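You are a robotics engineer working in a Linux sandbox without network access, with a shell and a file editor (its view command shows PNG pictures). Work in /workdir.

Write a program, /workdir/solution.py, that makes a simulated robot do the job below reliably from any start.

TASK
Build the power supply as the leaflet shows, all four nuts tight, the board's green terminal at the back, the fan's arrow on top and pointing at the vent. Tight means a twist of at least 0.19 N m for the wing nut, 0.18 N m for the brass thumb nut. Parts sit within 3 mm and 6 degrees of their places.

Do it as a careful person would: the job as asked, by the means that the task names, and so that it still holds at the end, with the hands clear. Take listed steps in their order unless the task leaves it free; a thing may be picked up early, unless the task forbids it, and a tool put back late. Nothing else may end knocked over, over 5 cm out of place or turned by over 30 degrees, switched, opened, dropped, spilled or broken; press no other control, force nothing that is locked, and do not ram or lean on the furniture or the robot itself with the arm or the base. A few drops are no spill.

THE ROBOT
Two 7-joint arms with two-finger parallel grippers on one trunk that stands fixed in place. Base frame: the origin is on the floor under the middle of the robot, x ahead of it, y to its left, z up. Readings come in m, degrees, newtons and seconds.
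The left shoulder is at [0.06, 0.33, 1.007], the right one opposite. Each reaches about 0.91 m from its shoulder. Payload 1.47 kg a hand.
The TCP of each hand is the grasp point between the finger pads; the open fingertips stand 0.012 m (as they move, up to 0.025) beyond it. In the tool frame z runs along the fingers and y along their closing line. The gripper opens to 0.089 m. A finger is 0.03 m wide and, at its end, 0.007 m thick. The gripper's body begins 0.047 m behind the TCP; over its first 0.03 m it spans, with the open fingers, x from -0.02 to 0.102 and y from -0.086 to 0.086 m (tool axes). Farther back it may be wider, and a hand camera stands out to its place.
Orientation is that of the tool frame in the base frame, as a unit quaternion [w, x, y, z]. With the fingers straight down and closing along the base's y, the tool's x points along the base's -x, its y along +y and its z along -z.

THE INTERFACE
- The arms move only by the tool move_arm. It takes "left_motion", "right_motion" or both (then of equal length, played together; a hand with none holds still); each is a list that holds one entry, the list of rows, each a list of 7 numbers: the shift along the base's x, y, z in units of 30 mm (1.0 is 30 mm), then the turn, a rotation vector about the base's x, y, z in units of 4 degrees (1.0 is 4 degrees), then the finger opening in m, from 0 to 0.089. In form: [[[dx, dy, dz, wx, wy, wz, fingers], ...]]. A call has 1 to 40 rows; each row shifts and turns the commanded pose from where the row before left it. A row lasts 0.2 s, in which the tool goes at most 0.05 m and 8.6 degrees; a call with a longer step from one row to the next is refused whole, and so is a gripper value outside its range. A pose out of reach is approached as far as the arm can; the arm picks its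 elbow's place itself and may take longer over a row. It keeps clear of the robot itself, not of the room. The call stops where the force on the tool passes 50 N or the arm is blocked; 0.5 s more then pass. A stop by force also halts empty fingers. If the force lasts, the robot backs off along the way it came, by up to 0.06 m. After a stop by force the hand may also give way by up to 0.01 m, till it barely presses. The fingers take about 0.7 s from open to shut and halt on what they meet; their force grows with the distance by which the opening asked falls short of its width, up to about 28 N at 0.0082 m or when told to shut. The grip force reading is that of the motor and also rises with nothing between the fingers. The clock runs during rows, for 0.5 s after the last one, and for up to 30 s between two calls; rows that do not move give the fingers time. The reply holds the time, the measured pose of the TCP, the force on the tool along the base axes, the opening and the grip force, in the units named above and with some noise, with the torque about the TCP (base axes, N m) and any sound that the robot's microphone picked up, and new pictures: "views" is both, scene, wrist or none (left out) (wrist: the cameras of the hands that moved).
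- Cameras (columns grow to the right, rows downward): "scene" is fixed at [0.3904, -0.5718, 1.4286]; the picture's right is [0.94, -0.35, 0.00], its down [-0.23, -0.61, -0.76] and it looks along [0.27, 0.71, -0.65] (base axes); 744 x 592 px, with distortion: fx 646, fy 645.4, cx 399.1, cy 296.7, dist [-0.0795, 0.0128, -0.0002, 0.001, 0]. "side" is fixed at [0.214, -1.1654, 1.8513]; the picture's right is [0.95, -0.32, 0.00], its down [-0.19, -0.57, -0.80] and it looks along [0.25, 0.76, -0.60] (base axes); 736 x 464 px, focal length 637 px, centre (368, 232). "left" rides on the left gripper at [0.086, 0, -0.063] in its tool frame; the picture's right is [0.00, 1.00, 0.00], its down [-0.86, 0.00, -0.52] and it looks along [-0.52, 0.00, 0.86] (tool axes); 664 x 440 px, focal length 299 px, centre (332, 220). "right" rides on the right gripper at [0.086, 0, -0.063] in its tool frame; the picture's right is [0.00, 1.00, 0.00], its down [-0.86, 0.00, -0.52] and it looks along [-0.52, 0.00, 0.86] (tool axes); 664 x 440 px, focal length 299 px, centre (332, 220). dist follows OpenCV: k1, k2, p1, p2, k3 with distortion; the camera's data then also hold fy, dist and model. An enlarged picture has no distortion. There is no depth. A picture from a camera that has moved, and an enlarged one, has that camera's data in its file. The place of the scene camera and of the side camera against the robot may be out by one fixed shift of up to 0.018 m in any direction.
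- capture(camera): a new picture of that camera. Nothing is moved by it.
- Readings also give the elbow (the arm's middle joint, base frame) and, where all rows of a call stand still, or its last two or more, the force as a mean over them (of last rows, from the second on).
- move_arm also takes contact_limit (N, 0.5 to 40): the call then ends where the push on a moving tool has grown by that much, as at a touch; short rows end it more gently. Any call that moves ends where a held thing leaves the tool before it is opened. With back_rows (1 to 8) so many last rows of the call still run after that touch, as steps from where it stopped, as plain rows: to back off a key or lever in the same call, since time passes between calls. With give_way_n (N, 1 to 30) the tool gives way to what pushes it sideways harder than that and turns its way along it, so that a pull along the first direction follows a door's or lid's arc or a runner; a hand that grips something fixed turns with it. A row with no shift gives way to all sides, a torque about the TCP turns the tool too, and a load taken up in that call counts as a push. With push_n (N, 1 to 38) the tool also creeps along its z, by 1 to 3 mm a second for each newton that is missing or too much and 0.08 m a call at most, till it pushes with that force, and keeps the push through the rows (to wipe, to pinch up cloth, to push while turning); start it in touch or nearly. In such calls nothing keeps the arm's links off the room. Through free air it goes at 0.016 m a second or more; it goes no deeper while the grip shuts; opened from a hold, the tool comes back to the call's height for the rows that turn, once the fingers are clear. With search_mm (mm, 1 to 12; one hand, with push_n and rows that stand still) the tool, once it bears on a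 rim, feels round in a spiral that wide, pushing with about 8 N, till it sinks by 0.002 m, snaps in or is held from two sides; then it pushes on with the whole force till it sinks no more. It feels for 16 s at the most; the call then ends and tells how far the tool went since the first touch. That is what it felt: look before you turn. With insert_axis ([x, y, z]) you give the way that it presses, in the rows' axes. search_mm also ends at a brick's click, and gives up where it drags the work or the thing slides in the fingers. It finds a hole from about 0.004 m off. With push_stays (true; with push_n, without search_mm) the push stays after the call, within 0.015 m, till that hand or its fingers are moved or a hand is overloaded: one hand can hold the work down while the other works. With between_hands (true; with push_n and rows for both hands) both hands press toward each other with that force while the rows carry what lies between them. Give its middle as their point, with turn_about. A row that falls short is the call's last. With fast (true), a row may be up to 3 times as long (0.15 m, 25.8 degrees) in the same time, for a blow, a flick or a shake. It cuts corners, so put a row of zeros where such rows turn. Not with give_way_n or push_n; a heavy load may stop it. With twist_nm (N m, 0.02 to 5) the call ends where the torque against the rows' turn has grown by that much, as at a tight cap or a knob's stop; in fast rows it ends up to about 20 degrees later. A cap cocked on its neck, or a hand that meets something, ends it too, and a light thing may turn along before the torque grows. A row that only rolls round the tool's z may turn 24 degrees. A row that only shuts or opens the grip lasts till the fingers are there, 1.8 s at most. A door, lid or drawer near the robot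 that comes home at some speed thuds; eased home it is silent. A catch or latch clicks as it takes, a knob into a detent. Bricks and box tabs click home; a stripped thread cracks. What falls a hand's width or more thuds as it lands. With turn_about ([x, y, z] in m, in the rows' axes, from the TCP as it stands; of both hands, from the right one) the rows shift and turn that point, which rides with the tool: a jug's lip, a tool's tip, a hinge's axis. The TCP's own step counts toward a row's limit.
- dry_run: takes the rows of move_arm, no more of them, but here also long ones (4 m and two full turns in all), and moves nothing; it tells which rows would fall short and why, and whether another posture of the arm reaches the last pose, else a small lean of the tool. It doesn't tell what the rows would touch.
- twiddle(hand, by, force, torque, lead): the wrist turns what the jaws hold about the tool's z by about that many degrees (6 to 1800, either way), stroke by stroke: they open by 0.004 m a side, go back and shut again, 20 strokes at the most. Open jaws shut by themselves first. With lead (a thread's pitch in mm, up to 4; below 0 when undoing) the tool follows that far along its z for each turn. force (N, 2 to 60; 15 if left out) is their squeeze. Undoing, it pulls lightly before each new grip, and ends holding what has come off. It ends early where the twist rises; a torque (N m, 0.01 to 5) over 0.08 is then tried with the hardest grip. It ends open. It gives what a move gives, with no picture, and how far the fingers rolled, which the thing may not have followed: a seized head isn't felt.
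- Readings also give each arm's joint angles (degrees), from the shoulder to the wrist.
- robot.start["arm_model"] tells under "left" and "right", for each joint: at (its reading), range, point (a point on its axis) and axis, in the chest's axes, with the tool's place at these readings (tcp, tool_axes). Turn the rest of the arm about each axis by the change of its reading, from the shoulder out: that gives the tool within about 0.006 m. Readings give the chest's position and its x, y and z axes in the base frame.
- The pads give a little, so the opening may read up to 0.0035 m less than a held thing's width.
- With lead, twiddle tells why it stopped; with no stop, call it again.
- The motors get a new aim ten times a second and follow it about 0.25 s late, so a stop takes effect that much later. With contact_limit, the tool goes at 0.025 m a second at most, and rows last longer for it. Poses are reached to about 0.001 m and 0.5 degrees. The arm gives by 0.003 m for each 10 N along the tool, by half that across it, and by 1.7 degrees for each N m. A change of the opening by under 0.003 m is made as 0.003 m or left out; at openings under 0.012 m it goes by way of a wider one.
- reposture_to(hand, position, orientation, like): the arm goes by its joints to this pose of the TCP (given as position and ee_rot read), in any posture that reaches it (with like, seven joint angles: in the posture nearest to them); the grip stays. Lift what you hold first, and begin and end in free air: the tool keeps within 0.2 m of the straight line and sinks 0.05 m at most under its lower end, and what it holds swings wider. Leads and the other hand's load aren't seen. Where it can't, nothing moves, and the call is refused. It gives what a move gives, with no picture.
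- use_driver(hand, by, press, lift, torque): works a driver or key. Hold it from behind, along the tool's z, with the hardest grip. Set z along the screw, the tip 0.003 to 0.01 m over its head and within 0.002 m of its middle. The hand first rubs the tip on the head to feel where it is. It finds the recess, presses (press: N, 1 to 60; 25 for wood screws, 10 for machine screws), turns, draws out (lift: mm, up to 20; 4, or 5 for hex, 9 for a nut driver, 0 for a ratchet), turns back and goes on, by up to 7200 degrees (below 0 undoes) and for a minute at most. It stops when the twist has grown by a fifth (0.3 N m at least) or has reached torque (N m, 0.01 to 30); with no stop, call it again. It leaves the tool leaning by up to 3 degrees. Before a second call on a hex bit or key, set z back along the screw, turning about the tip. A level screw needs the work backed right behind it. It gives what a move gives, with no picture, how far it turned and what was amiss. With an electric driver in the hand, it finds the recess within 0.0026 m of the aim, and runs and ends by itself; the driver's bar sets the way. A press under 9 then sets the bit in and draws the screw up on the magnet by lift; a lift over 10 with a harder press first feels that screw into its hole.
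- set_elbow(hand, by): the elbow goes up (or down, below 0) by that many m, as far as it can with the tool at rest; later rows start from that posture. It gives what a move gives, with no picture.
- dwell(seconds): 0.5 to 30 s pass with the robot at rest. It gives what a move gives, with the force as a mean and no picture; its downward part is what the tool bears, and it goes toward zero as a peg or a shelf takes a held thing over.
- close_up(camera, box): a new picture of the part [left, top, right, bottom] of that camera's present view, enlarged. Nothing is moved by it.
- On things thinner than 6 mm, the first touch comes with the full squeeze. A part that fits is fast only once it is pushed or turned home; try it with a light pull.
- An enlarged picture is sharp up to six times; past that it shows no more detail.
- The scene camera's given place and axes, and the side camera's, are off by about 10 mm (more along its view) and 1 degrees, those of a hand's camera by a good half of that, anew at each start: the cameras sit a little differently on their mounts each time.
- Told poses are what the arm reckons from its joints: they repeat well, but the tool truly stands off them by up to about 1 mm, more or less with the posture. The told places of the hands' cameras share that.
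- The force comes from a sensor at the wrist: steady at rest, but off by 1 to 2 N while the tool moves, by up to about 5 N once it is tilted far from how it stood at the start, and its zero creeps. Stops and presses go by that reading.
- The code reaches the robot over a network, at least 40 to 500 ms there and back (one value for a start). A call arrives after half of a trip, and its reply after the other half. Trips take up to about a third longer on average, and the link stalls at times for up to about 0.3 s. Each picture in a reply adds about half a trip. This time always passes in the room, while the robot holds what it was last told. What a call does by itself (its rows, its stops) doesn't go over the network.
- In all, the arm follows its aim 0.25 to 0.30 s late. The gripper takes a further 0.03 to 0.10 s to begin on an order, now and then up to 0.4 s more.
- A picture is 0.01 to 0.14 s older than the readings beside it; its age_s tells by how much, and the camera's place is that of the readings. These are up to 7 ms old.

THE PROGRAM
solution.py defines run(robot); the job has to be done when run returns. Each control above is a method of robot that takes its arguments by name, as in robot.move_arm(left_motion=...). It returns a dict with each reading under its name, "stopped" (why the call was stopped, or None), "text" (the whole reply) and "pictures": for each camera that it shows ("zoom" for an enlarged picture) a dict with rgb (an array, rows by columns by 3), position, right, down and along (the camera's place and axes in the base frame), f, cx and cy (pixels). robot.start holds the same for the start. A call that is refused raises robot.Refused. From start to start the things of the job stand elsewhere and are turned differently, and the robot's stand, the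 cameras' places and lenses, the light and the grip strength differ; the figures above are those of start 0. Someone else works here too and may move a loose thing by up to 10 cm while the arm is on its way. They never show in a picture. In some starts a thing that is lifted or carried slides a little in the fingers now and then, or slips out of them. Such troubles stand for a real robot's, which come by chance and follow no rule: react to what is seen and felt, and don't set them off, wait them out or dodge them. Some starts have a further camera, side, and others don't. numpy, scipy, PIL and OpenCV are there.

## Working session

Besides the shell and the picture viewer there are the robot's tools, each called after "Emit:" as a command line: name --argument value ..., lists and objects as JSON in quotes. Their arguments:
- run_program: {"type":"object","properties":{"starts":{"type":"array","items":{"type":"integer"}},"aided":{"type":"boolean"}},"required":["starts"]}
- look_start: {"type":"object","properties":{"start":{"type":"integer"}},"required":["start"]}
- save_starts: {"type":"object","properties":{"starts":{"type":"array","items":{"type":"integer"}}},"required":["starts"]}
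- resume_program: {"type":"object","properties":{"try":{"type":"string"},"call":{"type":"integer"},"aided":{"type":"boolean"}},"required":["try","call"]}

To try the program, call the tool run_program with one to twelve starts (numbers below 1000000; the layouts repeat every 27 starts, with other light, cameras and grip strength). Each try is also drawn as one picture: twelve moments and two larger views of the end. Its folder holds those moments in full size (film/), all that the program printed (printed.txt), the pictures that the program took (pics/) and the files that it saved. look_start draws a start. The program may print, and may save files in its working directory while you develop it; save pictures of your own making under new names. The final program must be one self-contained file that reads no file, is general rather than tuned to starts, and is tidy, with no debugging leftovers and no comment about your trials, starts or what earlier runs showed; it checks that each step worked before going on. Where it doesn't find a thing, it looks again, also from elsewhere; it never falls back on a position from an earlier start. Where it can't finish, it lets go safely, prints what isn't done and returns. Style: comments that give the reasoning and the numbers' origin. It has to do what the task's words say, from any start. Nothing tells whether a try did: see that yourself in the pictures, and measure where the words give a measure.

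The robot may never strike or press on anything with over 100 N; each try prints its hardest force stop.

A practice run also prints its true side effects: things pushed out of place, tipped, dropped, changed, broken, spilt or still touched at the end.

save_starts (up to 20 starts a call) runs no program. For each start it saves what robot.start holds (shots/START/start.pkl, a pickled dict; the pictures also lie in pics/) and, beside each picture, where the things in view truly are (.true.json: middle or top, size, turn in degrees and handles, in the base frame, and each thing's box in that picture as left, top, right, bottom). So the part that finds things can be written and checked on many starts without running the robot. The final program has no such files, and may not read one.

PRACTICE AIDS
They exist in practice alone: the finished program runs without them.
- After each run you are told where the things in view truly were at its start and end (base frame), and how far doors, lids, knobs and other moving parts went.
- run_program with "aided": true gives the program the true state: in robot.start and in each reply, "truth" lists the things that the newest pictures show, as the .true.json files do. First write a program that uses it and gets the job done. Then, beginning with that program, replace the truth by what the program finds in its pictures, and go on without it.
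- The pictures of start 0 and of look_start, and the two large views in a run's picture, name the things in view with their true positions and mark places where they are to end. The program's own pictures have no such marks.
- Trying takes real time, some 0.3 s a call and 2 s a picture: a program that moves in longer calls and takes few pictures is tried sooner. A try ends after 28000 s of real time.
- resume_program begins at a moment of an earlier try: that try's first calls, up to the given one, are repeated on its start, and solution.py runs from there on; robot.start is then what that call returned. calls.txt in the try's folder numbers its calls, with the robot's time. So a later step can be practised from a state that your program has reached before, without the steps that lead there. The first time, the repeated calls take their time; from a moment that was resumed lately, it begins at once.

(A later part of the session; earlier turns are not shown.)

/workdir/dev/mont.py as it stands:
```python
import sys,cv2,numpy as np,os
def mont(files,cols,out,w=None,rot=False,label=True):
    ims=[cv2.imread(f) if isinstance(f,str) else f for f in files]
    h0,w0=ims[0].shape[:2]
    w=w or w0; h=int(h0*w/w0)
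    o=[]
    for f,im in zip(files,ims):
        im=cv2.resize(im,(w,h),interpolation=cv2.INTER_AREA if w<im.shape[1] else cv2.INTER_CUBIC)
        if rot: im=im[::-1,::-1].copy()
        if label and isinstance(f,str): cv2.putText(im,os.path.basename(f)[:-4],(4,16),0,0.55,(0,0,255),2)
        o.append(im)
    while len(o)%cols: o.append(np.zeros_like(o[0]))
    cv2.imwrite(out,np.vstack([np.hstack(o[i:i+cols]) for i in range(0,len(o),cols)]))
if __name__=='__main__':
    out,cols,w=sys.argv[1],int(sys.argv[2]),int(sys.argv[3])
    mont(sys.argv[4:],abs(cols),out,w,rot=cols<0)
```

View /tmp/b.png

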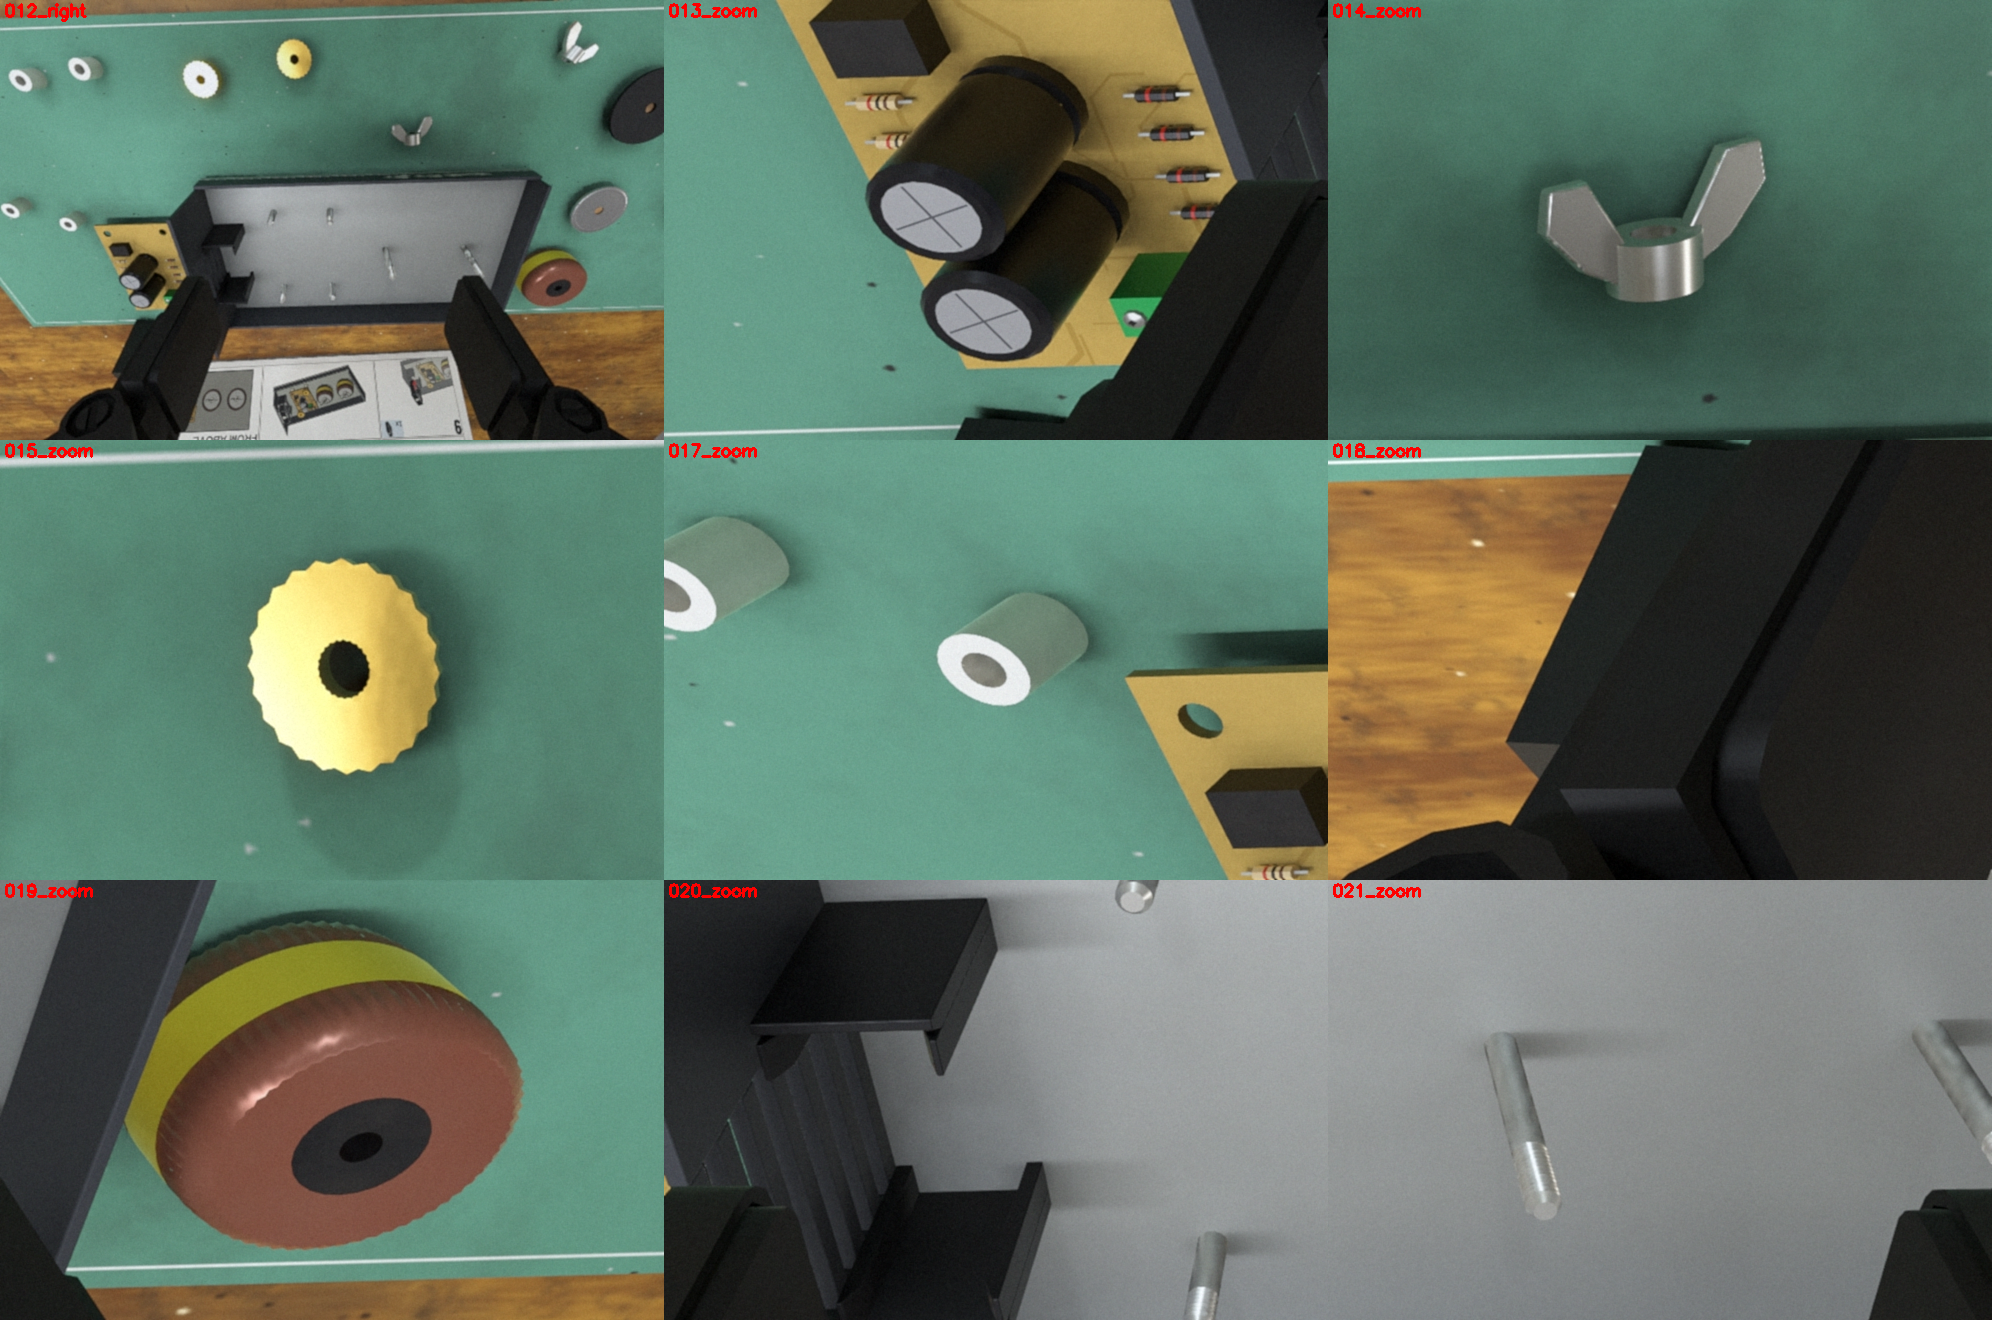

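```bash
cd /workdir; cat > dev/base.py <<'EOF'
import numpy as np, pickle, time
from scipy.spatial.transform import Rotation as Ro
def rotv(v): return Ro.from_rotvec(v).as_matrix()
def logr(R): return Ro.from_matrix(R).as_rotvec()
def tool(psi,th):
    return rotv([0,0,np.radians(psi)])@rotv([0,-np.radians(th),0])@np.diag([1.,-1,-1])
def quat2R(q): return Ro.from_quat([q[1],q[2],q[3],q[0]]).as_matrix()
def R2quat(R):
    q=Ro.from_matrix(R).as_quat(); return [float(q[3]),float(q[0]),float(q[1]),float(q[2])]
CAMP=np.array([0.086,0,-0.063])
class Rig:
    def __init__(s,robot):
        s.r=robot; s.last=robot.start; s.log=[]; s.grip={h:0.089 for h in ('left','right')}
    def pose(s,h): return np.array(s.last[h+'_position']),quat2R(s.last[h+'_ee_rot'])
    def call(s,name,**k):
        r=getattr(s.r,name)(**k)
        if 'left_position' in r: s.last=r
        return r
    def rows(s,h,p,R,grip=None,step=0.045,ang=8.0,n=None):
        p0,R0=s.pose(h); d=np.array(p)-p0; w=np.degrees(logr(R@R0.T))
        if grip is not None: s.grip[h]=grip
        n=n or int(max(1,np.ceil(max(np.linalg.norm(d)/step,np.linalg.norm(w)/ang))))
        return [[float(x) for x in list(d/n/0.03)+list(w/n/4)]+[s.grip[h]]]*n
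    def still(s,h,n,grip=None):
        if grip is not None: s.grip[h]=grip
        return [[0,0,0,0,0,0,s.grip[h]]]*n
    def go(s,h,p,R,grip=None,step=0.045,ang=8.0,settle=2,**k):
        rows=s.rows(h,p,R,grip,step,ang)+s.still(h,settle)
        for i in range(0,len(rows),40):
            r=s.call('move_arm',**{h+'_motion':[rows[i:i+40]]},**k)
            if r['stopped']: break
        p1,R1=s.pose(h)
        notes=[l for l in r['text'].split('\n') if ': ' not in l[:28] and 'allow' not in l]
        print(h,'go',np.round(p,4),'err mm',np.round((p1-p)*1000,1),'deg',np.round(np.degrees(logr(R1@R.T)),2),'F',r[h+'_ft_force'],r['stopped'],notes)
        return r
    def shot(s,cam,box=None,tag=''):
        r=s.r.capture(camera=cam) if box is None else s.r.close_up(camera=cam,box=[int(b) for b in box])
        pic=r['pictures'][cam if box is None else 'zoom']
        s.log.append(dict(pic=pic,cam=cam,tag=tag,box=box,state={k:v for k,v in s.last.items() if k not in('pictures','truth','arm_model')}))
        return pic
    def save(s,name='log.pkl'): pickle.dump(s.log,open(name,'wb'))
def proj(p,X):
    d=np.array(X)-p['position']; z=d@p['along']
    return np.stack([p['cx']+p['f']*(d@p['right'])/z, p['cy']+p['f']*(d@p['down'])/z],-1)
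EOF
cat > solution.py <<'EOF'
import sys,os,time
print(os.getcwd(),os.listdir('.'),os.cpu_count(),os.path.exists('/workdir/dev/base.py'))
sys.path.insert(0,'/workdir/dev')
from base import *
def run(robot):
    g=Rig(robot); t=time.time()
    h='right'
    g.go(h,[0.45,-0.15,1.05],tool(90,0)); print(g.last['text'])
    g.go(h,[0.55,-0.10,1.0],tool(15,30)); print(g.last['text'])
    print('t',time.time()-t)
    r=robot.capture(camera=h); print(r.keys())
    g.shot(h); print('t',time.time()-t)
    g.shot('scene'); 
    for w in (0.089,0.06,0.036,0.014,0.0):
        g.call('move_arm',right_motion=[g.still(h,5,w)]); print(w,g.last['right_gripper_width'],g.last['right_gripper_force'],g.last['right_position'])
        g.shot(h,tag=f'w{w}')
    print('t',time.time()-t)
    g.save()
EOF
```

```text
(no output)
```

Emit:
run_program --starts '[0,1]'

```text
start 0: the program ran to its end; ended at 19 s after 15 calls; force stops 0; side effects: none; picture: runs/005_start0/film.png
truly, at the start (base frame, m): rubber pad middle [0.574, 0.279, 0.764], turned -88.0 degrees; ring transformer middle [0.741, 0.262, 0.768], turned 4.0 degrees; steel clamp disc middle [0.664, 0.282, 0.764], turned -88.0 degrees; rubber pad middle [0.571, 0.379, 0.764], turned -88.0 degrees; ring transformer middle [0.782, 0.483, 0.765], turned -32.0 degrees; steel clamp disc middle [0.661, 0.382, 0.764], turned -88.0 degrees; nylon spacer middle [0.548, -0.141, 0.759], turned -112.0 degrees; nylon spacer middle [0.676, -0.206, 0.759], turned -12.0 degrees; nylon spacer middle [0.556, -0.186, 0.759], turned 16.0 degrees; nylon spacer middle [0.662, -0.25, 0.759], turned 39.0 degrees; rectifier board middle [0.732, -0.146, 0.78], turned -88.0 degrees; cooling fan middle [0.852, -0.191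, 0.777], turned 79.0 degrees; wing nut middle [0.534, 0.21, 0.759], turned -118.0 degrees; wing nut middle [0.593, 0.101, 0.759], turned -81.0 degrees; brass thumb nut middle [0.542, 0.01, 0.759], turned 118.0 degrees; brass thumb nut middle [0.555, -0.058, 0.759], turned -3.0 degrees
truly, at the end (base frame, m): rubber pad middle [0.574, 0.279, 0.764], turned -88.0 degrees; ring transformer middle [0.741, 0.262, 0.768], turned 4.0 degrees; steel clamp disc middle [0.664, 0.282, 0.764], turned -88.0 degrees; rubber pad middle [0.571, 0.379, 0.764], turned -88.0 degrees; ring transformer middle [0.782, 0.483, 0.765], turned -32.0 degrees; steel clamp disc middle [0.661, 0.382, 0.764], turned -88.0 degrees; nylon spacer middle [0.548, -0.141, 0.759], turned -112.0 degrees; nylon spacer middle [0.676, -0.206, 0.759], turned -12.0 degrees; nylon spacer middle [0.556, -0.186, 0.759], turned 16.0 degrees; nylon spacer middle [0.662, -0.25, 0.759], turned 39.0 degrees; rectifier board middle [0.732, -0.146, 0.78], turned -88.0 degrees; cooling fan middle [0.852, -0.191, 0.777], turned 79.0 degrees; wing nut middle [0.534, 0.21, 0.759], turned -118.0 degrees; wing nut middle [0.593, 0.101, 0.759], turned -81.0 degrees; brass thumb nut middle [0.542, 0.01, 0.759], turned 118.0 degrees; brass thumb nut middle [0.555, -0.058, 0.759], turned -3.0 degrees
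/workdir/runs/005_start0 ['.link', 'solution.py', 'printed.txt', 'pics'] 2 True
right go [ 0.45 -0.15  1.05] err mm [-0.4  0.1  0.2] deg [-0.08 -0.24 -0.08] F [-0.2, 0.2, 0.1] None []
time_s: 3.5
left_position: [0.4151, 0.2055, 1.0499]
left_ee_rot: [0.0, -0.002, 1.0, 0.0]
left_ft_force: [-0.1, -0.1, 0.1]
left_mean force: [-0.04, -0.11, 0.13]
left_torque: [0.02, -0.02, 0.0]
left_gripper_width: 0.0887
left_gripper_force: 0.1
left_joint angles: [71.2, -28.5, -41.4, 122.6, -18.7, 80.2, -143.1]
left_elbow: [0.0593, 0.441, 1.2831]
right_position: [0.4496, -0.1499, 1.0502]
right_ee_rot: [0.002, 0.708, 0.707, 0.001]
right_ft_force: [-0.2, 0.2, 0.1]
right_mean force: [0.05, -0.03, 0.03]
right_torque: [-0.03, -0.04, 0.0]
right_gripper_width: 0.0887
right_gripper_force: 0.0
right_joint angles: [38.3, -10.1, -12.2, 113.9, -2.4, 75.9, -63.1]
right_elbow: [0.066, -0.3391, 1.304]
right joints allow a turn about the tool's z of: [240.0, -110.0]
chest position: [-0.0, -0.0, 1.007]
chest axes: [[1.0, 0.0, 0.0], [0.0, 1.0, 0.0], [0.0, 0.0, 1.0]]
right go [ 0.55 -0.1   1.  ] err mm [-0.5 -0.6 -0.1] deg [0.1  0.09 0.13] F [-0.8, 0.2, 0.6] None []
time_s: 6.7
left_position: [0.415, 0.2055, 1.0499]
left_ee_rot: [0.0, -0.002, 1.0, 0.0]
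left_ft_force: [0.0, -0.1, 0.1]
left_mean force: [0.08, -0.13, 0.12]
left_torque: [0.02, 0.01, 0.0]
left_gripper_width: 0.0887
left_gripper_force: 0.1
left_joint angles: [71.2, -28.5, -41.4, 122.6, -18.7, 80.2, -143.1]
left_elbow: [0.0593, 0.441, 1.2831]
right_position: [0.5495, -0.1006, 0.9999]
right_ee_rot: [-0.035, 0.958, 0.127, 0.256]
right_ft_force: [-0.8, 0.2, 0.6]
right_mean force: [-0.56, 0.24, 0.48]
right_torque: [-0.04, -0.05, -0.05]
right_gripper_width: 0.0887
right_gripper_force: 0.0
right_joint angles: [28.9, -5.2, -2.8, 128.8, -12.0, 27.3, 20.3]
right_elbow: [0.084, -0.3201, 1.3039]
right joints allow a turn about the tool's z of: [150.0, -200.0]
chest position: [-0.0, -0.0, 1.007]
chest axes: [[1.0, 0.0, 0.0], [0.0, 1.0, 0.0], [0.0, 0.0, 1.0]]
t 3.5931482315063477
dict_keys(['stopped', 'text', 'taken', 'pictures'])
t 4.850663661956787
0.089 0.0887 0.0 [0.5495, -0.1006, 1.0002]
0.06 0.06 0.0 [0.5495, -0.1006, 1.0002]
0.036 0.0359 0.0 [0.5495, -0.1006, 1.0002]
0.014 0.0141 0.0 [0.5495, -0.1006, 1.0002]
0.0 0.0 22.7 [0.5495, -0.1006, 1.0002]
t 13.420888662338257

start 1: the program ran to its end; ended at 18 s after 15 calls; force stops 0; side effects: none; picture: runs/005_start1/film.png
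truly, at the start (base frame, m): rubber pad middle [0.581, 0.143, 0.764], turned -94.0 degrees; ring transformer middle [0.635, 0.343, 0.763], turned -39.0 degrees; steel clamp disc middle [0.671, 0.137, 0.764], turned -94.0 degrees; rubber pad middle [0.587, 0.242, 0.764], turned -94.0 degrees; ring transformer middle [0.797, 0.331, 0.764], turned -86.0 degrees; steel clamp disc middle [0.677, 0.237, 0.764], turned -94.0 degrees; nylon spacer middle [0.523, 0.024, 0.759], turned 167.0 degrees; nylon spacer middle [0.593, -0.305, 0.759], turned -81.0 degrees; nylon spacer middle [0.558, -0.215, 0.759], turned -14.0 degrees; nylon spacer middle [0.505, -0.3, 0.759], turned -27.0 degrees; rectifier board middle [0.699, -0.296, 0.78], turned -94.0 degrees; cooling fan middle [0.697, -0.372, 0.782], turned 108.0 degrees; wing nut middle [0.559, -0.009, 0.759], turned -112.0 degrees; wing nut middle [0.511, -0.035, 0.759], turned -10.0 degrees; brass thumb nut middle [0.48, -0.181, 0.752], turned 88.0 degrees; brass thumb nut middle [0.472, -0.254, 0.752], turned -96.0 degrees
truly, at the end (base frame, m): rubber pad middle [0.581, 0.143, 0.764], turned -94.0 degrees; ring transformer middle [0.635, 0.343, 0.763], turned -39.0 degrees; steel clamp disc middle [0.671, 0.137, 0.764], turned -94.0 degrees; rubber pad middle [0.587, 0.242, 0.764], turned -94.0 degrees; ring transformer middle [0.797, 0.331, 0.764], turned -86.0 degrees; steel clamp disc middle [0.677, 0.237, 0.764], turned -94.0 degrees; nylon spacer middle [0.523, 0.024, 0.759], turned 167.0 degrees; nylon spacer middle [0.593, -0.305, 0.759], turned -81.0 degrees; nylon spacer middle [0.558, -0.215, 0.759], turned -14.0 degrees; nylon spacer middle [0.505, -0.3, 0.759], turned -27.0 degrees; rectifier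 board middle [0.699, -0.296, 0.78], turned -94.0 degrees; cooling fan middle [0.697, -0.372, 0.782], turned 108.0 degrees; wing nut middle [0.559, -0.009, 0.759], turned -112.0 degrees; wing nut middle [0.511, -0.035, 0.759], turned -10.0 degrees; brass thumb nut middle [0.48, -0.181, 0.752], turned 88.0 degrees; brass thumb nut middle [0.472, -0.254, 0.752], turned -96.0 degrees
/workdir/runs/005_start1 ['.link', 'solution.py', 'printed.txt', 'pics'] 2 True
right go [ 0.45 -0.15  1.05] err mm [ 0.3  0.7 -0.3] deg [-0.16  0.    0.  ] F [-0.1, -0.2, 0.1] None []
time_s: 3.5
left_position: [0.4384, 0.1471, 1.0515]
left_ee_rot: [0.0, 0.0, 1.0, 0.0]
left_ft_force: [-0.2, 0.0, 0.2]
left_mean force: [-0.17, 0.04, 0.17]
left_torque: [-0.01, -0.02, -0.01]
left_gripper_width: 0.0889
left_gripper_force: 0.1
left_joint angles: [48.9, -12.4, -20.7, 115.3, -4.5, 76.3, -150.3]
left_elbow: [0.064, 0.353, 1.3038]
right_position: [0.4503, -0.1493, 1.0497]
right_ee_rot: [0.001, 0.707, 0.707, -0.001]
right_ft_force: [-0.1, -0.2, 0.1]
right_mean force: [-0.21, -0.09, -0.08]
right_torque: [0.03, -0.01, -0.01]
right_gripper_width: 0.0889
right_gripper_force: 0.0
right_joint angles: [99.4, -24.8, -62.1, 112.6, -22.1, 80.4, -46.4]
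right_elbow: [0.1223, -0.422, 1.2832]
right joints allow a turn about the tool's z of: [230.0, -160.0]
chest position: [-0.0, 0.0, 1.007]
chest axes: [[1.0, 0.0, 0.0], [0.0, 1.0, 0.0], [0.0, 0.0, 1.0]]
right go [ 0.55 -0.1   1.  ] err mm [ 0.  -0.5 -0.3] deg [0.04 0.05 0.37] F [1.4, 0.0, -0.5] None []
time_s: 6.8
left_position: [0.4384, 0.1471, 1.0515]
left_ee_rot: [0.0, 0.0, 1.0, 0.0]
left_ft_force: [-0.1, 0.0, 0.2]
left_mean force: [-0.19, -0.03, 0.16]
left_torque: [0.0, -0.02, 0.01]
left_gripper_width: 0.0889
left_gripper_force: 0.2
left_joint angles: [48.9, -12.4, -20.7, 115.3, -4.5, 76.3, -150.3]
left_elbow: [0.064, 0.353, 1.3038]
right_position: [0.55, -0.1005, 0.9997]
right_ee_rot: [-0.035, 0.957, 0.129, 0.256]
right_ft_force: [1.4, 0.0, -0.5]
right_mean force: [1.48, 0.15, -0.44]
right_torque: [0.02, 0.14, 0.05]
right_gripper_width: 0.0889
right_gripper_force: 0.0
right_joint angles: [79.2, -8.1, -52.1, 128.1, -24.0, 29.1, 28.5]
right_elbow: [0.099, -0.3468, 1.3019]
right joints allow a turn about the tool's z of: [150.0, -230.0]
chest position: [-0.0, 0.0, 1.007]
chest axes: [[1.0, 0.0, 0.0], [0.0, 1.0, 0.0], [0.0, 0.0, 1.0]]
t 3.6445372104644775
dict_keys(['stopped', 'text', 'taken', 'pictures'])
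t 4.777462959289551
0.089 0.0889 0.2 [0.5499, -0.1004, 0.9996]
0.06 0.0598 0.0 [0.5499, -0.1004, 0.9996]
0.036 0.036 0.0 [0.5499, -0.1004, 0.9996]
0.014 0.014 0.0 [0.5499, -0.1004, 0.9996]
0.0 0.0 21.1 [0.5499, -0.1004, 0.9996]
t 12.738695859909058
```

```bash
cd /workdir; ls runs/005_start0/pics/*png | tr '\n' ' '; P=runs/005_start0/pics; python3 dev/mont.py /tmp/b.png 3 664 $P/004_right.png $P/005_scene.png $P/009_right.png $P/011_right.png $P/013_right.png $P/015_right.png
```

```text
runs/005_start0/pics/000_left.png runs/005_start0/pics/000_right.png runs/005_start0/pics/000_scene.png runs/005_start0/pics/000_side.png runs/005_start0/pics/004_right.png runs/005_start0/pics/005_right.png runs/005_start0/pics/006_scene.png runs/005_start0/pics/008_right.png runs/005_start0/pics/010_right.png runs/005_start0/pics/013_right.png runs/005_start0/pics/015_right.png runs/005_start0/pics/017_right.png [ WARN:0@0.025] global loadsave.cpp:275 findDecoder imread_('runs/005_start0/pics/005_scene.png'): can't open/read file: check file path/integrity
[ WARN:0@0.026] global loadsave.cpp:275 findDecoder imread_('runs/005_start0/pics/009_right.png'): can't open/read file: check file path/integrity
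[ WARN:0@0.026] global loadsave.cpp:275 findDecoder imread_('runs/005_start0/pics/011_right.png'): can't open/read file: check file path/integrity
Traceback (most recent call last):
  File "/workdir/dev/mont.py", line 16, in <module>
    mont(sys.argv[4:],abs(cols),out,w,rot=cols<0)
    ~~~~^^^^^^^^^^^^^^^^^^^^^^^^^^^^^^^^^^^^^^^^^
  File "/workdir/dev/mont.py", line 8, in mont
    im=cv2.resize(im,(w,h),interpolation=cv2.INTER_AREA if w<im.shape[1] else cv2.INTER_CUBIC)
                                                             ^^^^^^^^
AttributeError: 'NoneType' object has no attribute 'shape'
```

View /tmp/b.png

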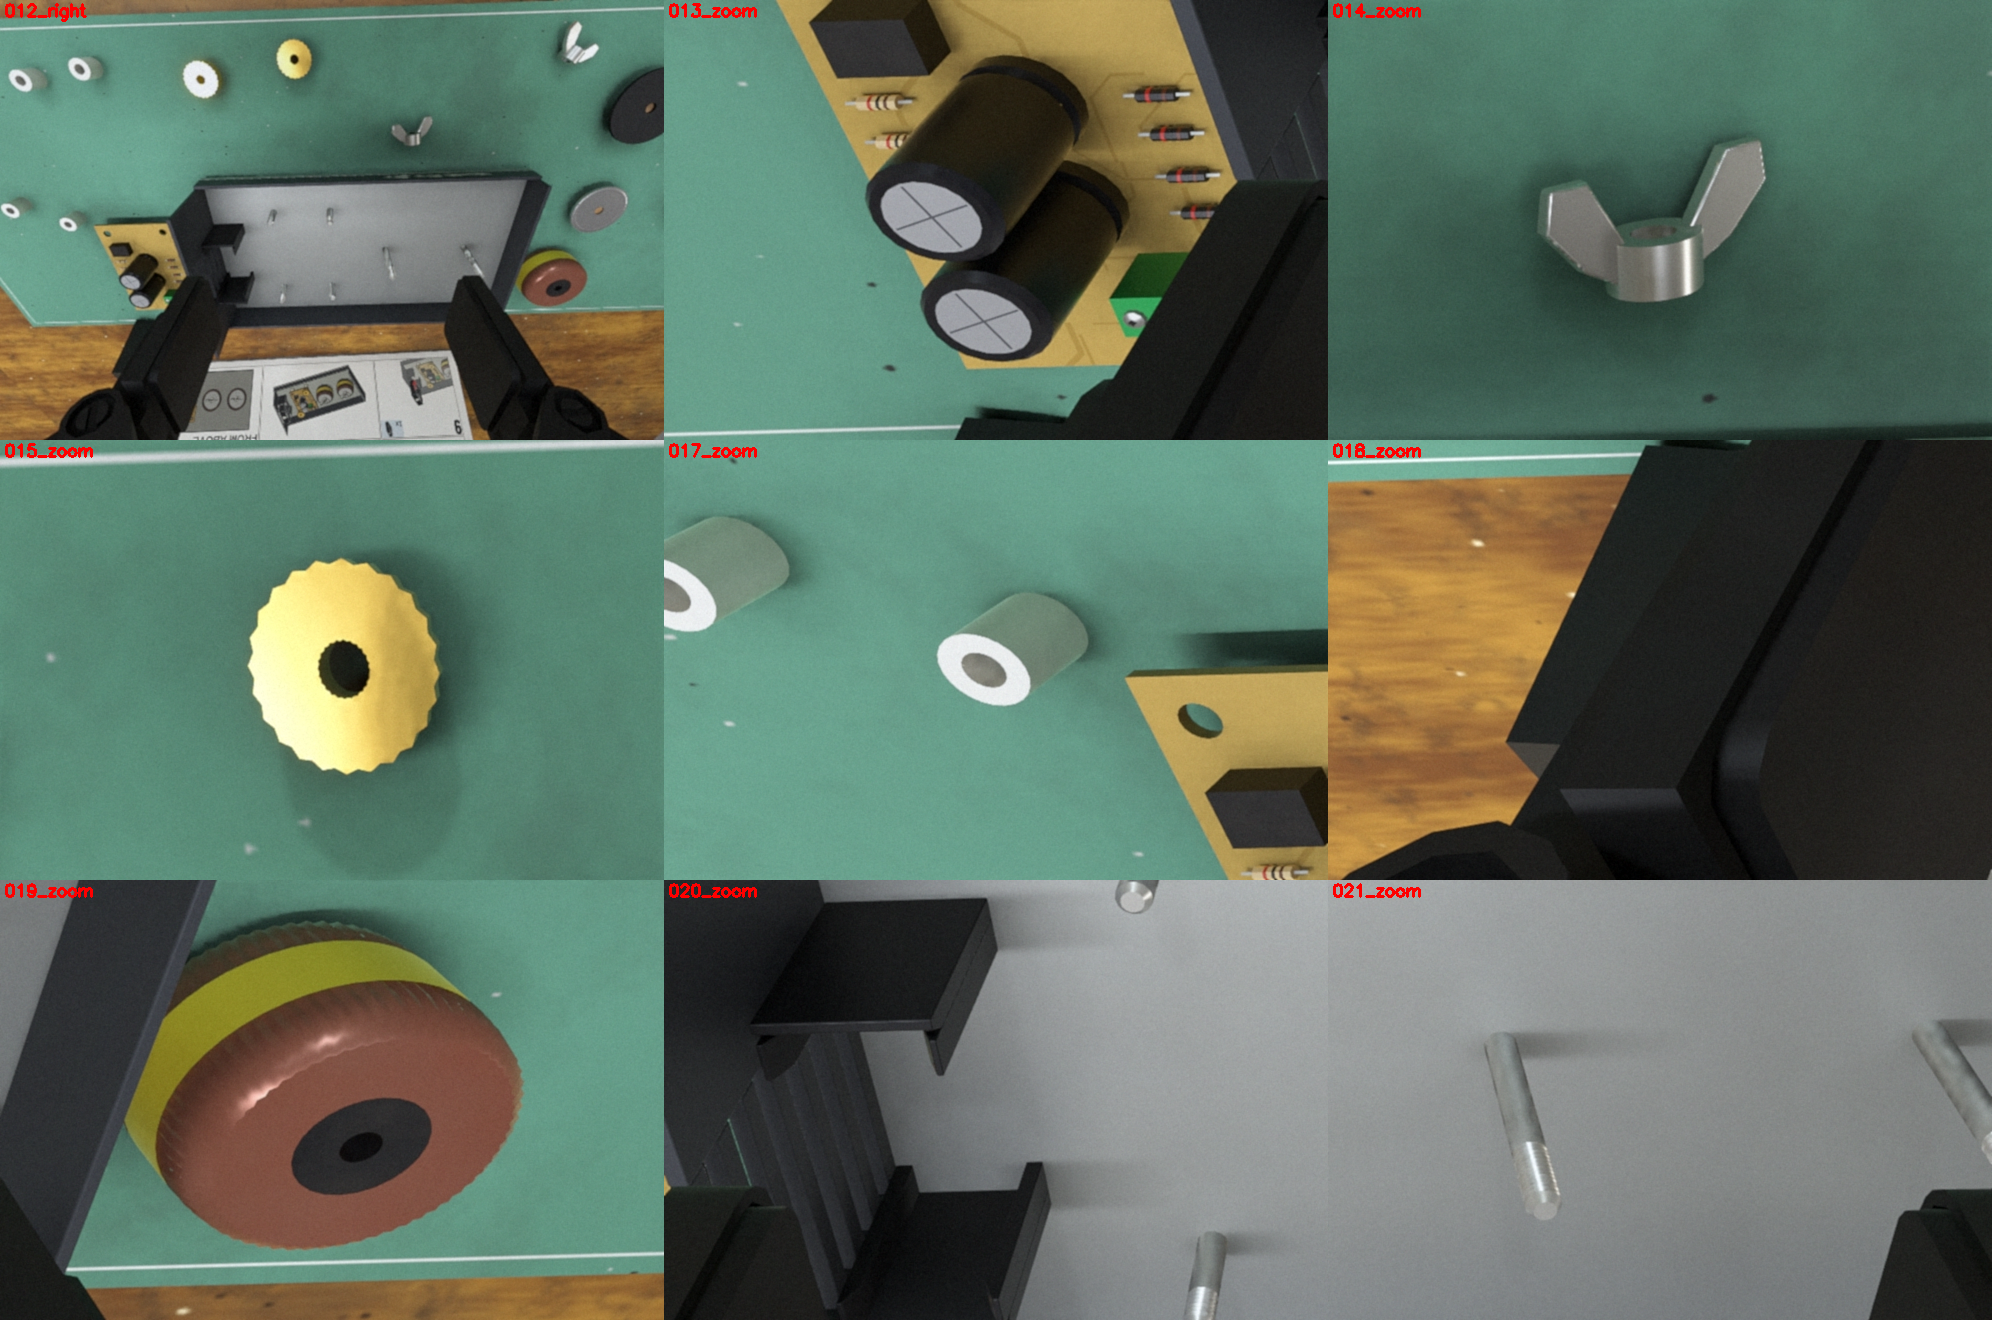

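```bash
cd /workdir; P=runs/005_start0/pics; rm /tmp/b.png; python3 dev/mont.py /tmp/b.png 2 664 $P/005_right.png $P/006_scene.png $P/013_right.png $P/017_right.png
```

```text
(no output)
```

View /tmp/b.png

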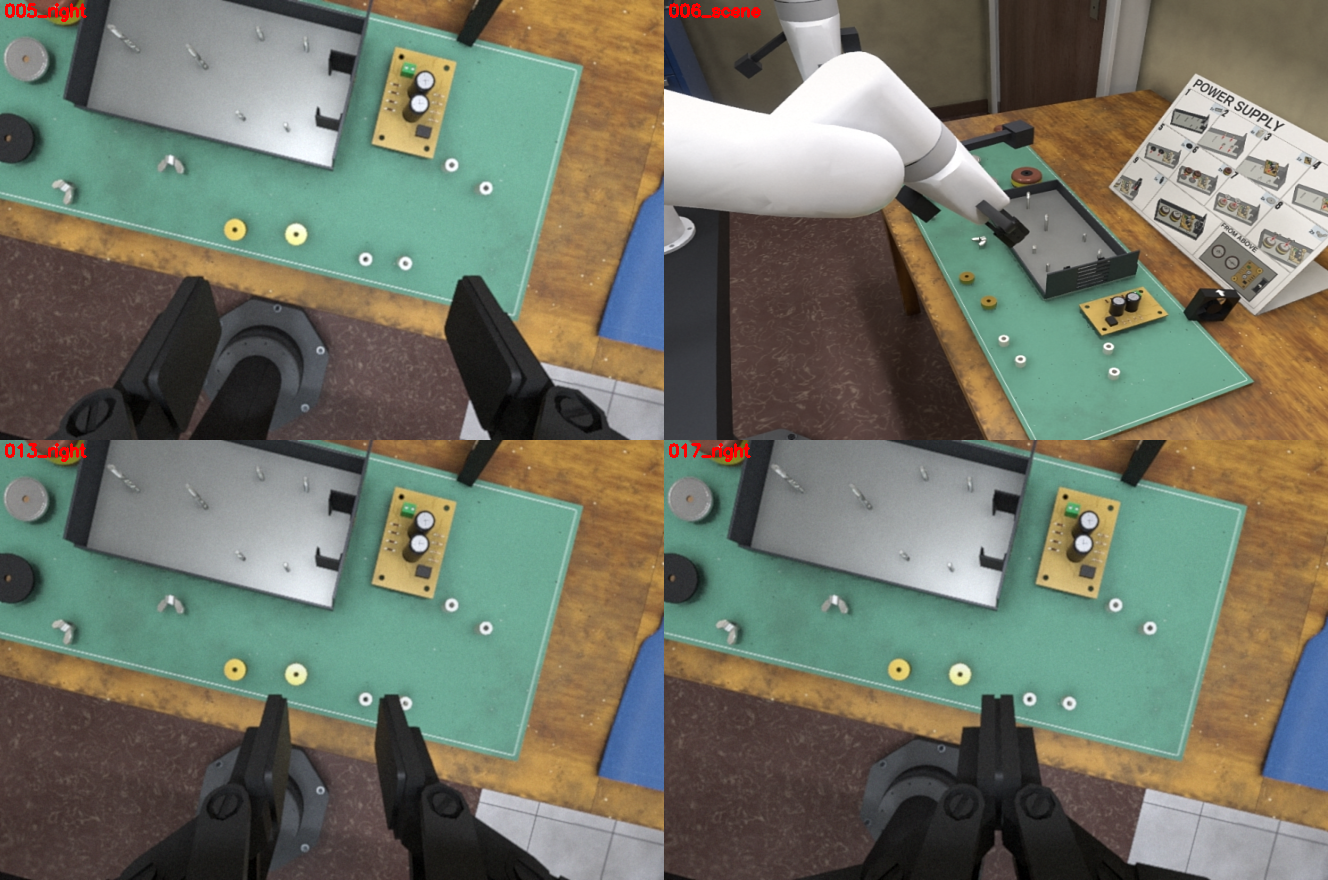

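```bash
cd /workdir; cat >> dev/base.py <<'EOF'
CAMA=np.array([-0.5166,0,0.8562])
def view(target,psi,th,dist,off=0.0):
    """tool pose whose camera looks at target from dist"""
    R=tool(psi,th); a=R@rotv([0,np.radians(off),0])@CAMA
    return np.array(target)-a*dist-R@CAMP,R
def zbox(pic,X,r):
    u,v=proj(pic,X); z=(np.array(X)-pic['position'])@pic['along']
    hh=max(37,r*pic['f']/z); hw=hh*664/440
    hh=min(hh,219);hw=min(hw,331)
    u=np.clip(u,hw,664-hw); v=np.clip(v,hh,440-hh)
    return [u-hw,v-hh,u+hw,v+hh]
import builtins
_lf=open('log.txt','a')
def print(*a): builtins.print(*a,file=_lf,flush=True)
EOF
cat > solution.py <<'EOF'
import sys,os,time
sys.path.insert(0,'/workdir/dev')
from base import *
def run(robot):
    g=Rig(robot)
    h='right'
    g.go('left',[0.35,0.45,1.05],tool(100,0))
    g.go(h,[0.45,-0.15,1.05],tool(90,0))
    C=np.array([0.72,0.05,0.76])
    Z=dict(slot=([0.725,-0.06,0.78],0.06),studs=([0.725,0.0,0.765],0.06),bolts=([0.72,0.13,0.78],0.05),board=([0.732,-0.146,0.775],0.06),fan=([0.852,-0.191,0.777],0.05),wing=([0.593,0.101,0.759],0.02),thumb=([0.555,-0.058,0.759],0.02),sp=([0.676,-0.206,0.759],0.02))
    for i,(T,psi,th,d) in enumerate([([0.65,-0.05,0.76],60,20,0.3),([0.70,0.0,0.76],25,35,0.28),([0.70,-0.1,0.76],0,45,0.30),([0.70,-0.05,0.76],30,65,0.32),([0.66,-0.1,0.76],80,65,0.30),([0.6,-0.1,0.76],-20,20,0.28),([0.56,-0.08,0.76],-60,10,0.25),([0.56,-0.1,0.76],20,-5,0.2),([0.68,-0.12,0.76],10,70,0.3)]):
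        p,R=view(T,psi,th,d)
        g.go(h,p,R)
        pic=g.shot(h,tag='full')
        for k,(X,r) in Z.items():
            u,v=proj(pic,X)
            if 20<u<644 and 20<v<300: g.shot(h,zbox(pic,X,r),tag=k)
    g.go(h,[0.45,-0.3,1.0],tool(0,0))
    h='left'
    Z.update(tr=([0.741,0.262,0.768],0.04),disc=([0.664,0.282,0.764],0.035),pad=([0.574,0.279,0.764],0.035),wing2=([0.534,0.21,0.759],0.02))
    for i,(T,psi,th,d) in enumerate([([0.6,0.28,0.76],40,20,0.28),([0.68,0.2,0.76],0,35,0.28),([0.70,0.08,0.76],-25,40,0.28),([0.70,0.05,0.76],-45,65,0.32),([0.64,0.2,0.76],-80,70,0.28),([0.56,0.2,0.76],-70,10,0.25),([0.56,0.25,0.76],-10,-10,0.2),([0.66,0.25,0.76],0,85,0.3)]):
        p,R=view(T,psi,th,d)
        g.go(h,p,R)
        pic=g.shot(h,tag='full')
        for k,(X,r) in Z.items():
            u,v=proj(pic,X)
            if 20<u<644 and 20<v<300: g.shot(h,zbox(pic,X,r),tag=k)
    g.save()
EOF
python3 - <<'EOF'
import cv2,numpy as np
ims=[cv2.imread(f'/workdir/shots/{i}/pics/000_{h}.png')[250:440,40:260] for h in ('left','right') for i in range(8)]
cv2.imwrite('/tmp/a.png',np.vstack([np.hstack(ims[:8]),np.hstack(ims[8:])]))
import pickle
for i in range(12):
    d=pickle.load(open(f'/workdir/shots/{i}/start.pkl','rb'))
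    print(i,[(c,p['f'],p['rgb'].shape[:2],p['cx'],'dist' in p) for c,p in d['pictures'].items()],d['left_position'],d['right_position'],d['left_joint angles'],d['right_joint angles'])
EOF
```

```text
0 [('scene', 646.0, (592, 744), 399.1, True), ('right', 299.0, (440, 664), 332.0, False), ('left', 299.0, (440, 664), 332.0, False), ('side', 637.4, (464, 736), 368.0, False)] [0.4151, 0.2055, 1.0499] [0.3769, -0.1079, 1.1009] [71.2, -28.4, -41.4, 122.5, -18.6, 80.2, -143.1] [53.3, -18.2, -15.1, 112.8, -4.6, 84.8, -140.5]
1 [('scene', 622.1, (592, 744), 399.1, True), ('right', 299.0, (440, 664), 332.0, False), ('left', 299.0, (440, 664), 332.0, False), ('side', 500.0, (464, 736), 368.0, False)] [0.4384, 0.1471, 1.0515] [0.5592, -0.3237, 1.0231] [48.9, -12.4, -20.7, 115.3, -4.5, 76.3, -150.3] [110.8, -50.0, -78.7, 99.2, -48.8, 92.6, -144.8]
2 [('scene', 771.4, (592, 744), 399.1, True), ('right', 299.0, (440, 664), 332.0, False), ('left', 299.0, (440, 664), 332.0, False), ('side', 637.4, (464, 736), 368.0, False)] [0.4106, 0.2133, 1.0791] [0.4171, -0.2002, 1.0288] [71.1, -29.8, -40.0, 118.7, -18.8, 85.3, -143.1] [65.5, -25.2, -38.0, 125.4, -15.7, 75.4, -145.7]
3 [('scene', 597.3, (592, 744), 399.1, True), ('right', 299.0, (440, 664), 332.0, False), ('left', 299.0, (440, 664), 332.0, False), ('side', 620.2, (464, 736), 368.0, False)] [0.4326, 0.3752, 1.0233] [0.4977, -0.0134, 1.0227] [-36.1, -22.3, 24.9, 127.5, 9.6, 73.1, 164.3] [17.6, 12.9, 20.8, 92.6, -4.7, 75.3, -140.9]
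4 [('scene', 774.2, (592, 744), 399.1, True), ('right', 299.0, (440, 664), 332.0, False), ('left', 299.0, (440, 664), 332.0, False), ('side', 531.2, (464, 736), 368.0, False)] [0.5137, 0.4169, 1.0204] [0.4513, -0.1014, 1.0263] [-96.5, -18.6, 76.7, 110.8, 18.8, 74.5, 154.4] [26.6, -4.9, 3.5, 112.7, 0.3, 72.2, -150.1]
5 [('scene', 632.2, (592, 744), 399.1, True), ('right', 299.0, (440, 664), 332.0, False), ('left', 299.0, (440, 664), 332.0, False), ('side', 510.2, (464, 736), 368.0, False)] [0.404, 0.2252, 1.1058] [0.3817, -0.0887, 1.0735] [35.9, -23.3, -14.6, 116.1, -5.8, 86.5, -157.3] [45.4, -15.1, -7.3, 114.9, -1.9, 80.0, -141.4]
6 [('scene', 590.4, (592, 744), 399.1, True), ('right', 299.0, (440, 664), 332.0, False), ('left', 299.0, (440, 664), 332.0, False), ('side', 632.0, (464, 736), 368.0, False)] [0.4027, 0.4785, 1.0549] [0.3896, -0.0419, 1.0919] [-70.2, -27.1, 37.3, 122.4, 16.4, 80.3, 141.2] [37.6, -7.8, 3.3, 104.9, 0.4, 82.9, -139.3]
7 [('scene', 700.9, (592, 744), 399.1, True), ('right', 299.0, (440, 664), 332.0, False), ('left', 299.0, (440, 664), 332.0, False), ('side', 637.4, (464, 736), 368.0, False)] [0.37, 0.385, 1.0761] [0.4594, 0.056, 1.0172] [-57.8, -40.4, 32.5, 127.2, 20.4, 88.6, 147.6] [40.0, 15.5, 4.8, 89.3, -1.3, 75.3, -135.1]
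8 [('scene', 774.2, (592, 744), 399.1, True), ('right', 299.0, (440, 664), 332.0, False), ('left', 299.0, (440, 664), 332.0, False), ('side', 637.4, (464, 736), 368.0, False)] [0.3968, 0.2378, 1.0708] [0.4738, -0.1279, 1.0368] [44.6, -27.9, -22.7, 124.0, -10.5, 82.1, -154.3] [24.1, -3.6, 1.9, 109.4, 0.1, 74.2, -154.0]
9 [('scene', 622.9, (592, 744), 399.1, True), ('right', 299.0, (440, 664), 332.0, False), ('left', 299.0, (440, 664), 332.0, False), ('side', 571.5, (464, 736), 368.0, False)] [0.4391, 0.1458, 1.014] [0.3586, -0.1574, 1.1029] [47.8, -11.5, -20.2, 120.6, -4.2, 70.2, -150.6] [61.2, -28.3, -23.0, 118.8, -10.7, 87.5, -138.8]
10 [('scene', 615.8, (592, 744), 399.1, True), ('right', 299.0, (440, 664), 332.0, False), ('left', 299.0, (440, 664), 332.0, False), ('side', 603.0, (464, 736), 368.0, False)] [0.4157, 0.2037, 1.066] [0.3755, -0.1113, 1.0633] [71.6, -28.1, -40.9, 119.8, -18.1, 82.5, -143.4] [53.7, -19.2, -15.9, 119.7, -5.3, 79.0, -140.2]
11 [('scene', 652.9, (592, 744), 399.1, True), ('right', 299.0, (440, 664), 332.0, False), ('left', 299.0, (440, 664), 332.0, False), ('side', 488.2, (464, 736), 368.0, False)] [0.4159, 0.203, 1.0843] [0.452, -0.1009, 1.0056] [31.1, -19.7, -9.3, 117.2, -3.2, 82.3, -157.3] [26.4, -4.2, 3.8, 115.2, 0.3, 69.1, -149.9]
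```

Emit:
run_program --starts '[0]'

```text
start 0: the program ran to its end; ended at 86 s after 133 calls; force stops 0; side effects: none; picture: runs/006_start0/film.png
truly, at the start (base frame, m): rubber pad middle [0.574, 0.279, 0.764], turned -88.0 degrees; ring transformer middle [0.741, 0.262, 0.768], turned 4.0 degrees; steel clamp disc middle [0.664, 0.282, 0.764], turned -88.0 degrees; rubber pad middle [0.571, 0.379, 0.764], turned -88.0 degrees; ring transformer middle [0.782, 0.483, 0.765], turned -32.0 degrees; steel clamp disc middle [0.661, 0.382, 0.764], turned -88.0 degrees; nylon spacer middle [0.548, -0.141, 0.759], turned -112.0 degrees; nylon spacer middle [0.676, -0.206, 0.759], turned -12.0 degrees; nylon spacer middle [0.556, -0.186, 0.759], turned 16.0 degrees; nylon spacer middle [0.662, -0.25, 0.759], turned 39.0 degrees; rectifier board middle [0.732, -0.146, 0.78], turned -88.0 degrees; cooling fan middle [0.852, -0.191, 0.777], turned 79.0 degrees; wing nut middle [0.534, 0.21, 0.759], turned -118.0 degrees; wing nut middle [0.593, 0.101, 0.759], turned -81.0 degrees; brass thumb nut middle [0.542, 0.01, 0.759], turned 118.0 degrees; brass thumb nut middle [0.555, -0.058, 0.759], turned -3.0 degrees
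truly, at the end (base frame, m): rubber pad middle [0.574, 0.279, 0.764], turned -88.0 degrees; ring transformer middle [0.741, 0.262, 0.768], turned 4.0 degrees; steel clamp disc middle [0.664, 0.282, 0.764], turned -88.0 degrees; rubber pad middle [0.571, 0.379, 0.764], turned -88.0 degrees; ring transformer middle [0.782, 0.483, 0.765], turned -32.0 degrees; steel clamp disc middle [0.661, 0.382, 0.764], turned -88.0 degrees; nylon spacer middle [0.548, -0.141, 0.759], turned -112.0 degrees; nylon spacer middle [0.676, -0.206, 0.759], turned -12.0 degrees; nylon spacer middle [0.556, -0.186, 0.759], turned 16.0 degrees; nylon spacer middle [0.662, -0.25, 0.759], turned 39.0 degrees; rectifier board middle [0.732, -0.146, 0.78], turned -88.0 degrees; cooling fan middle [0.852, -0.191, 0.777], turned 79.0 degrees; wing nut middle [0.534, 0.21, 0.759], turned -118.0 degrees; wing nut middle [0.593, 0.101, 0.759], turned -81.0 degrees; brass thumb nut middle [0.542, 0.01, 0.759], turned 118.0 degrees; brass thumb nut middle [0.555, -0.058, 0.759], turned -3.0 degrees
```

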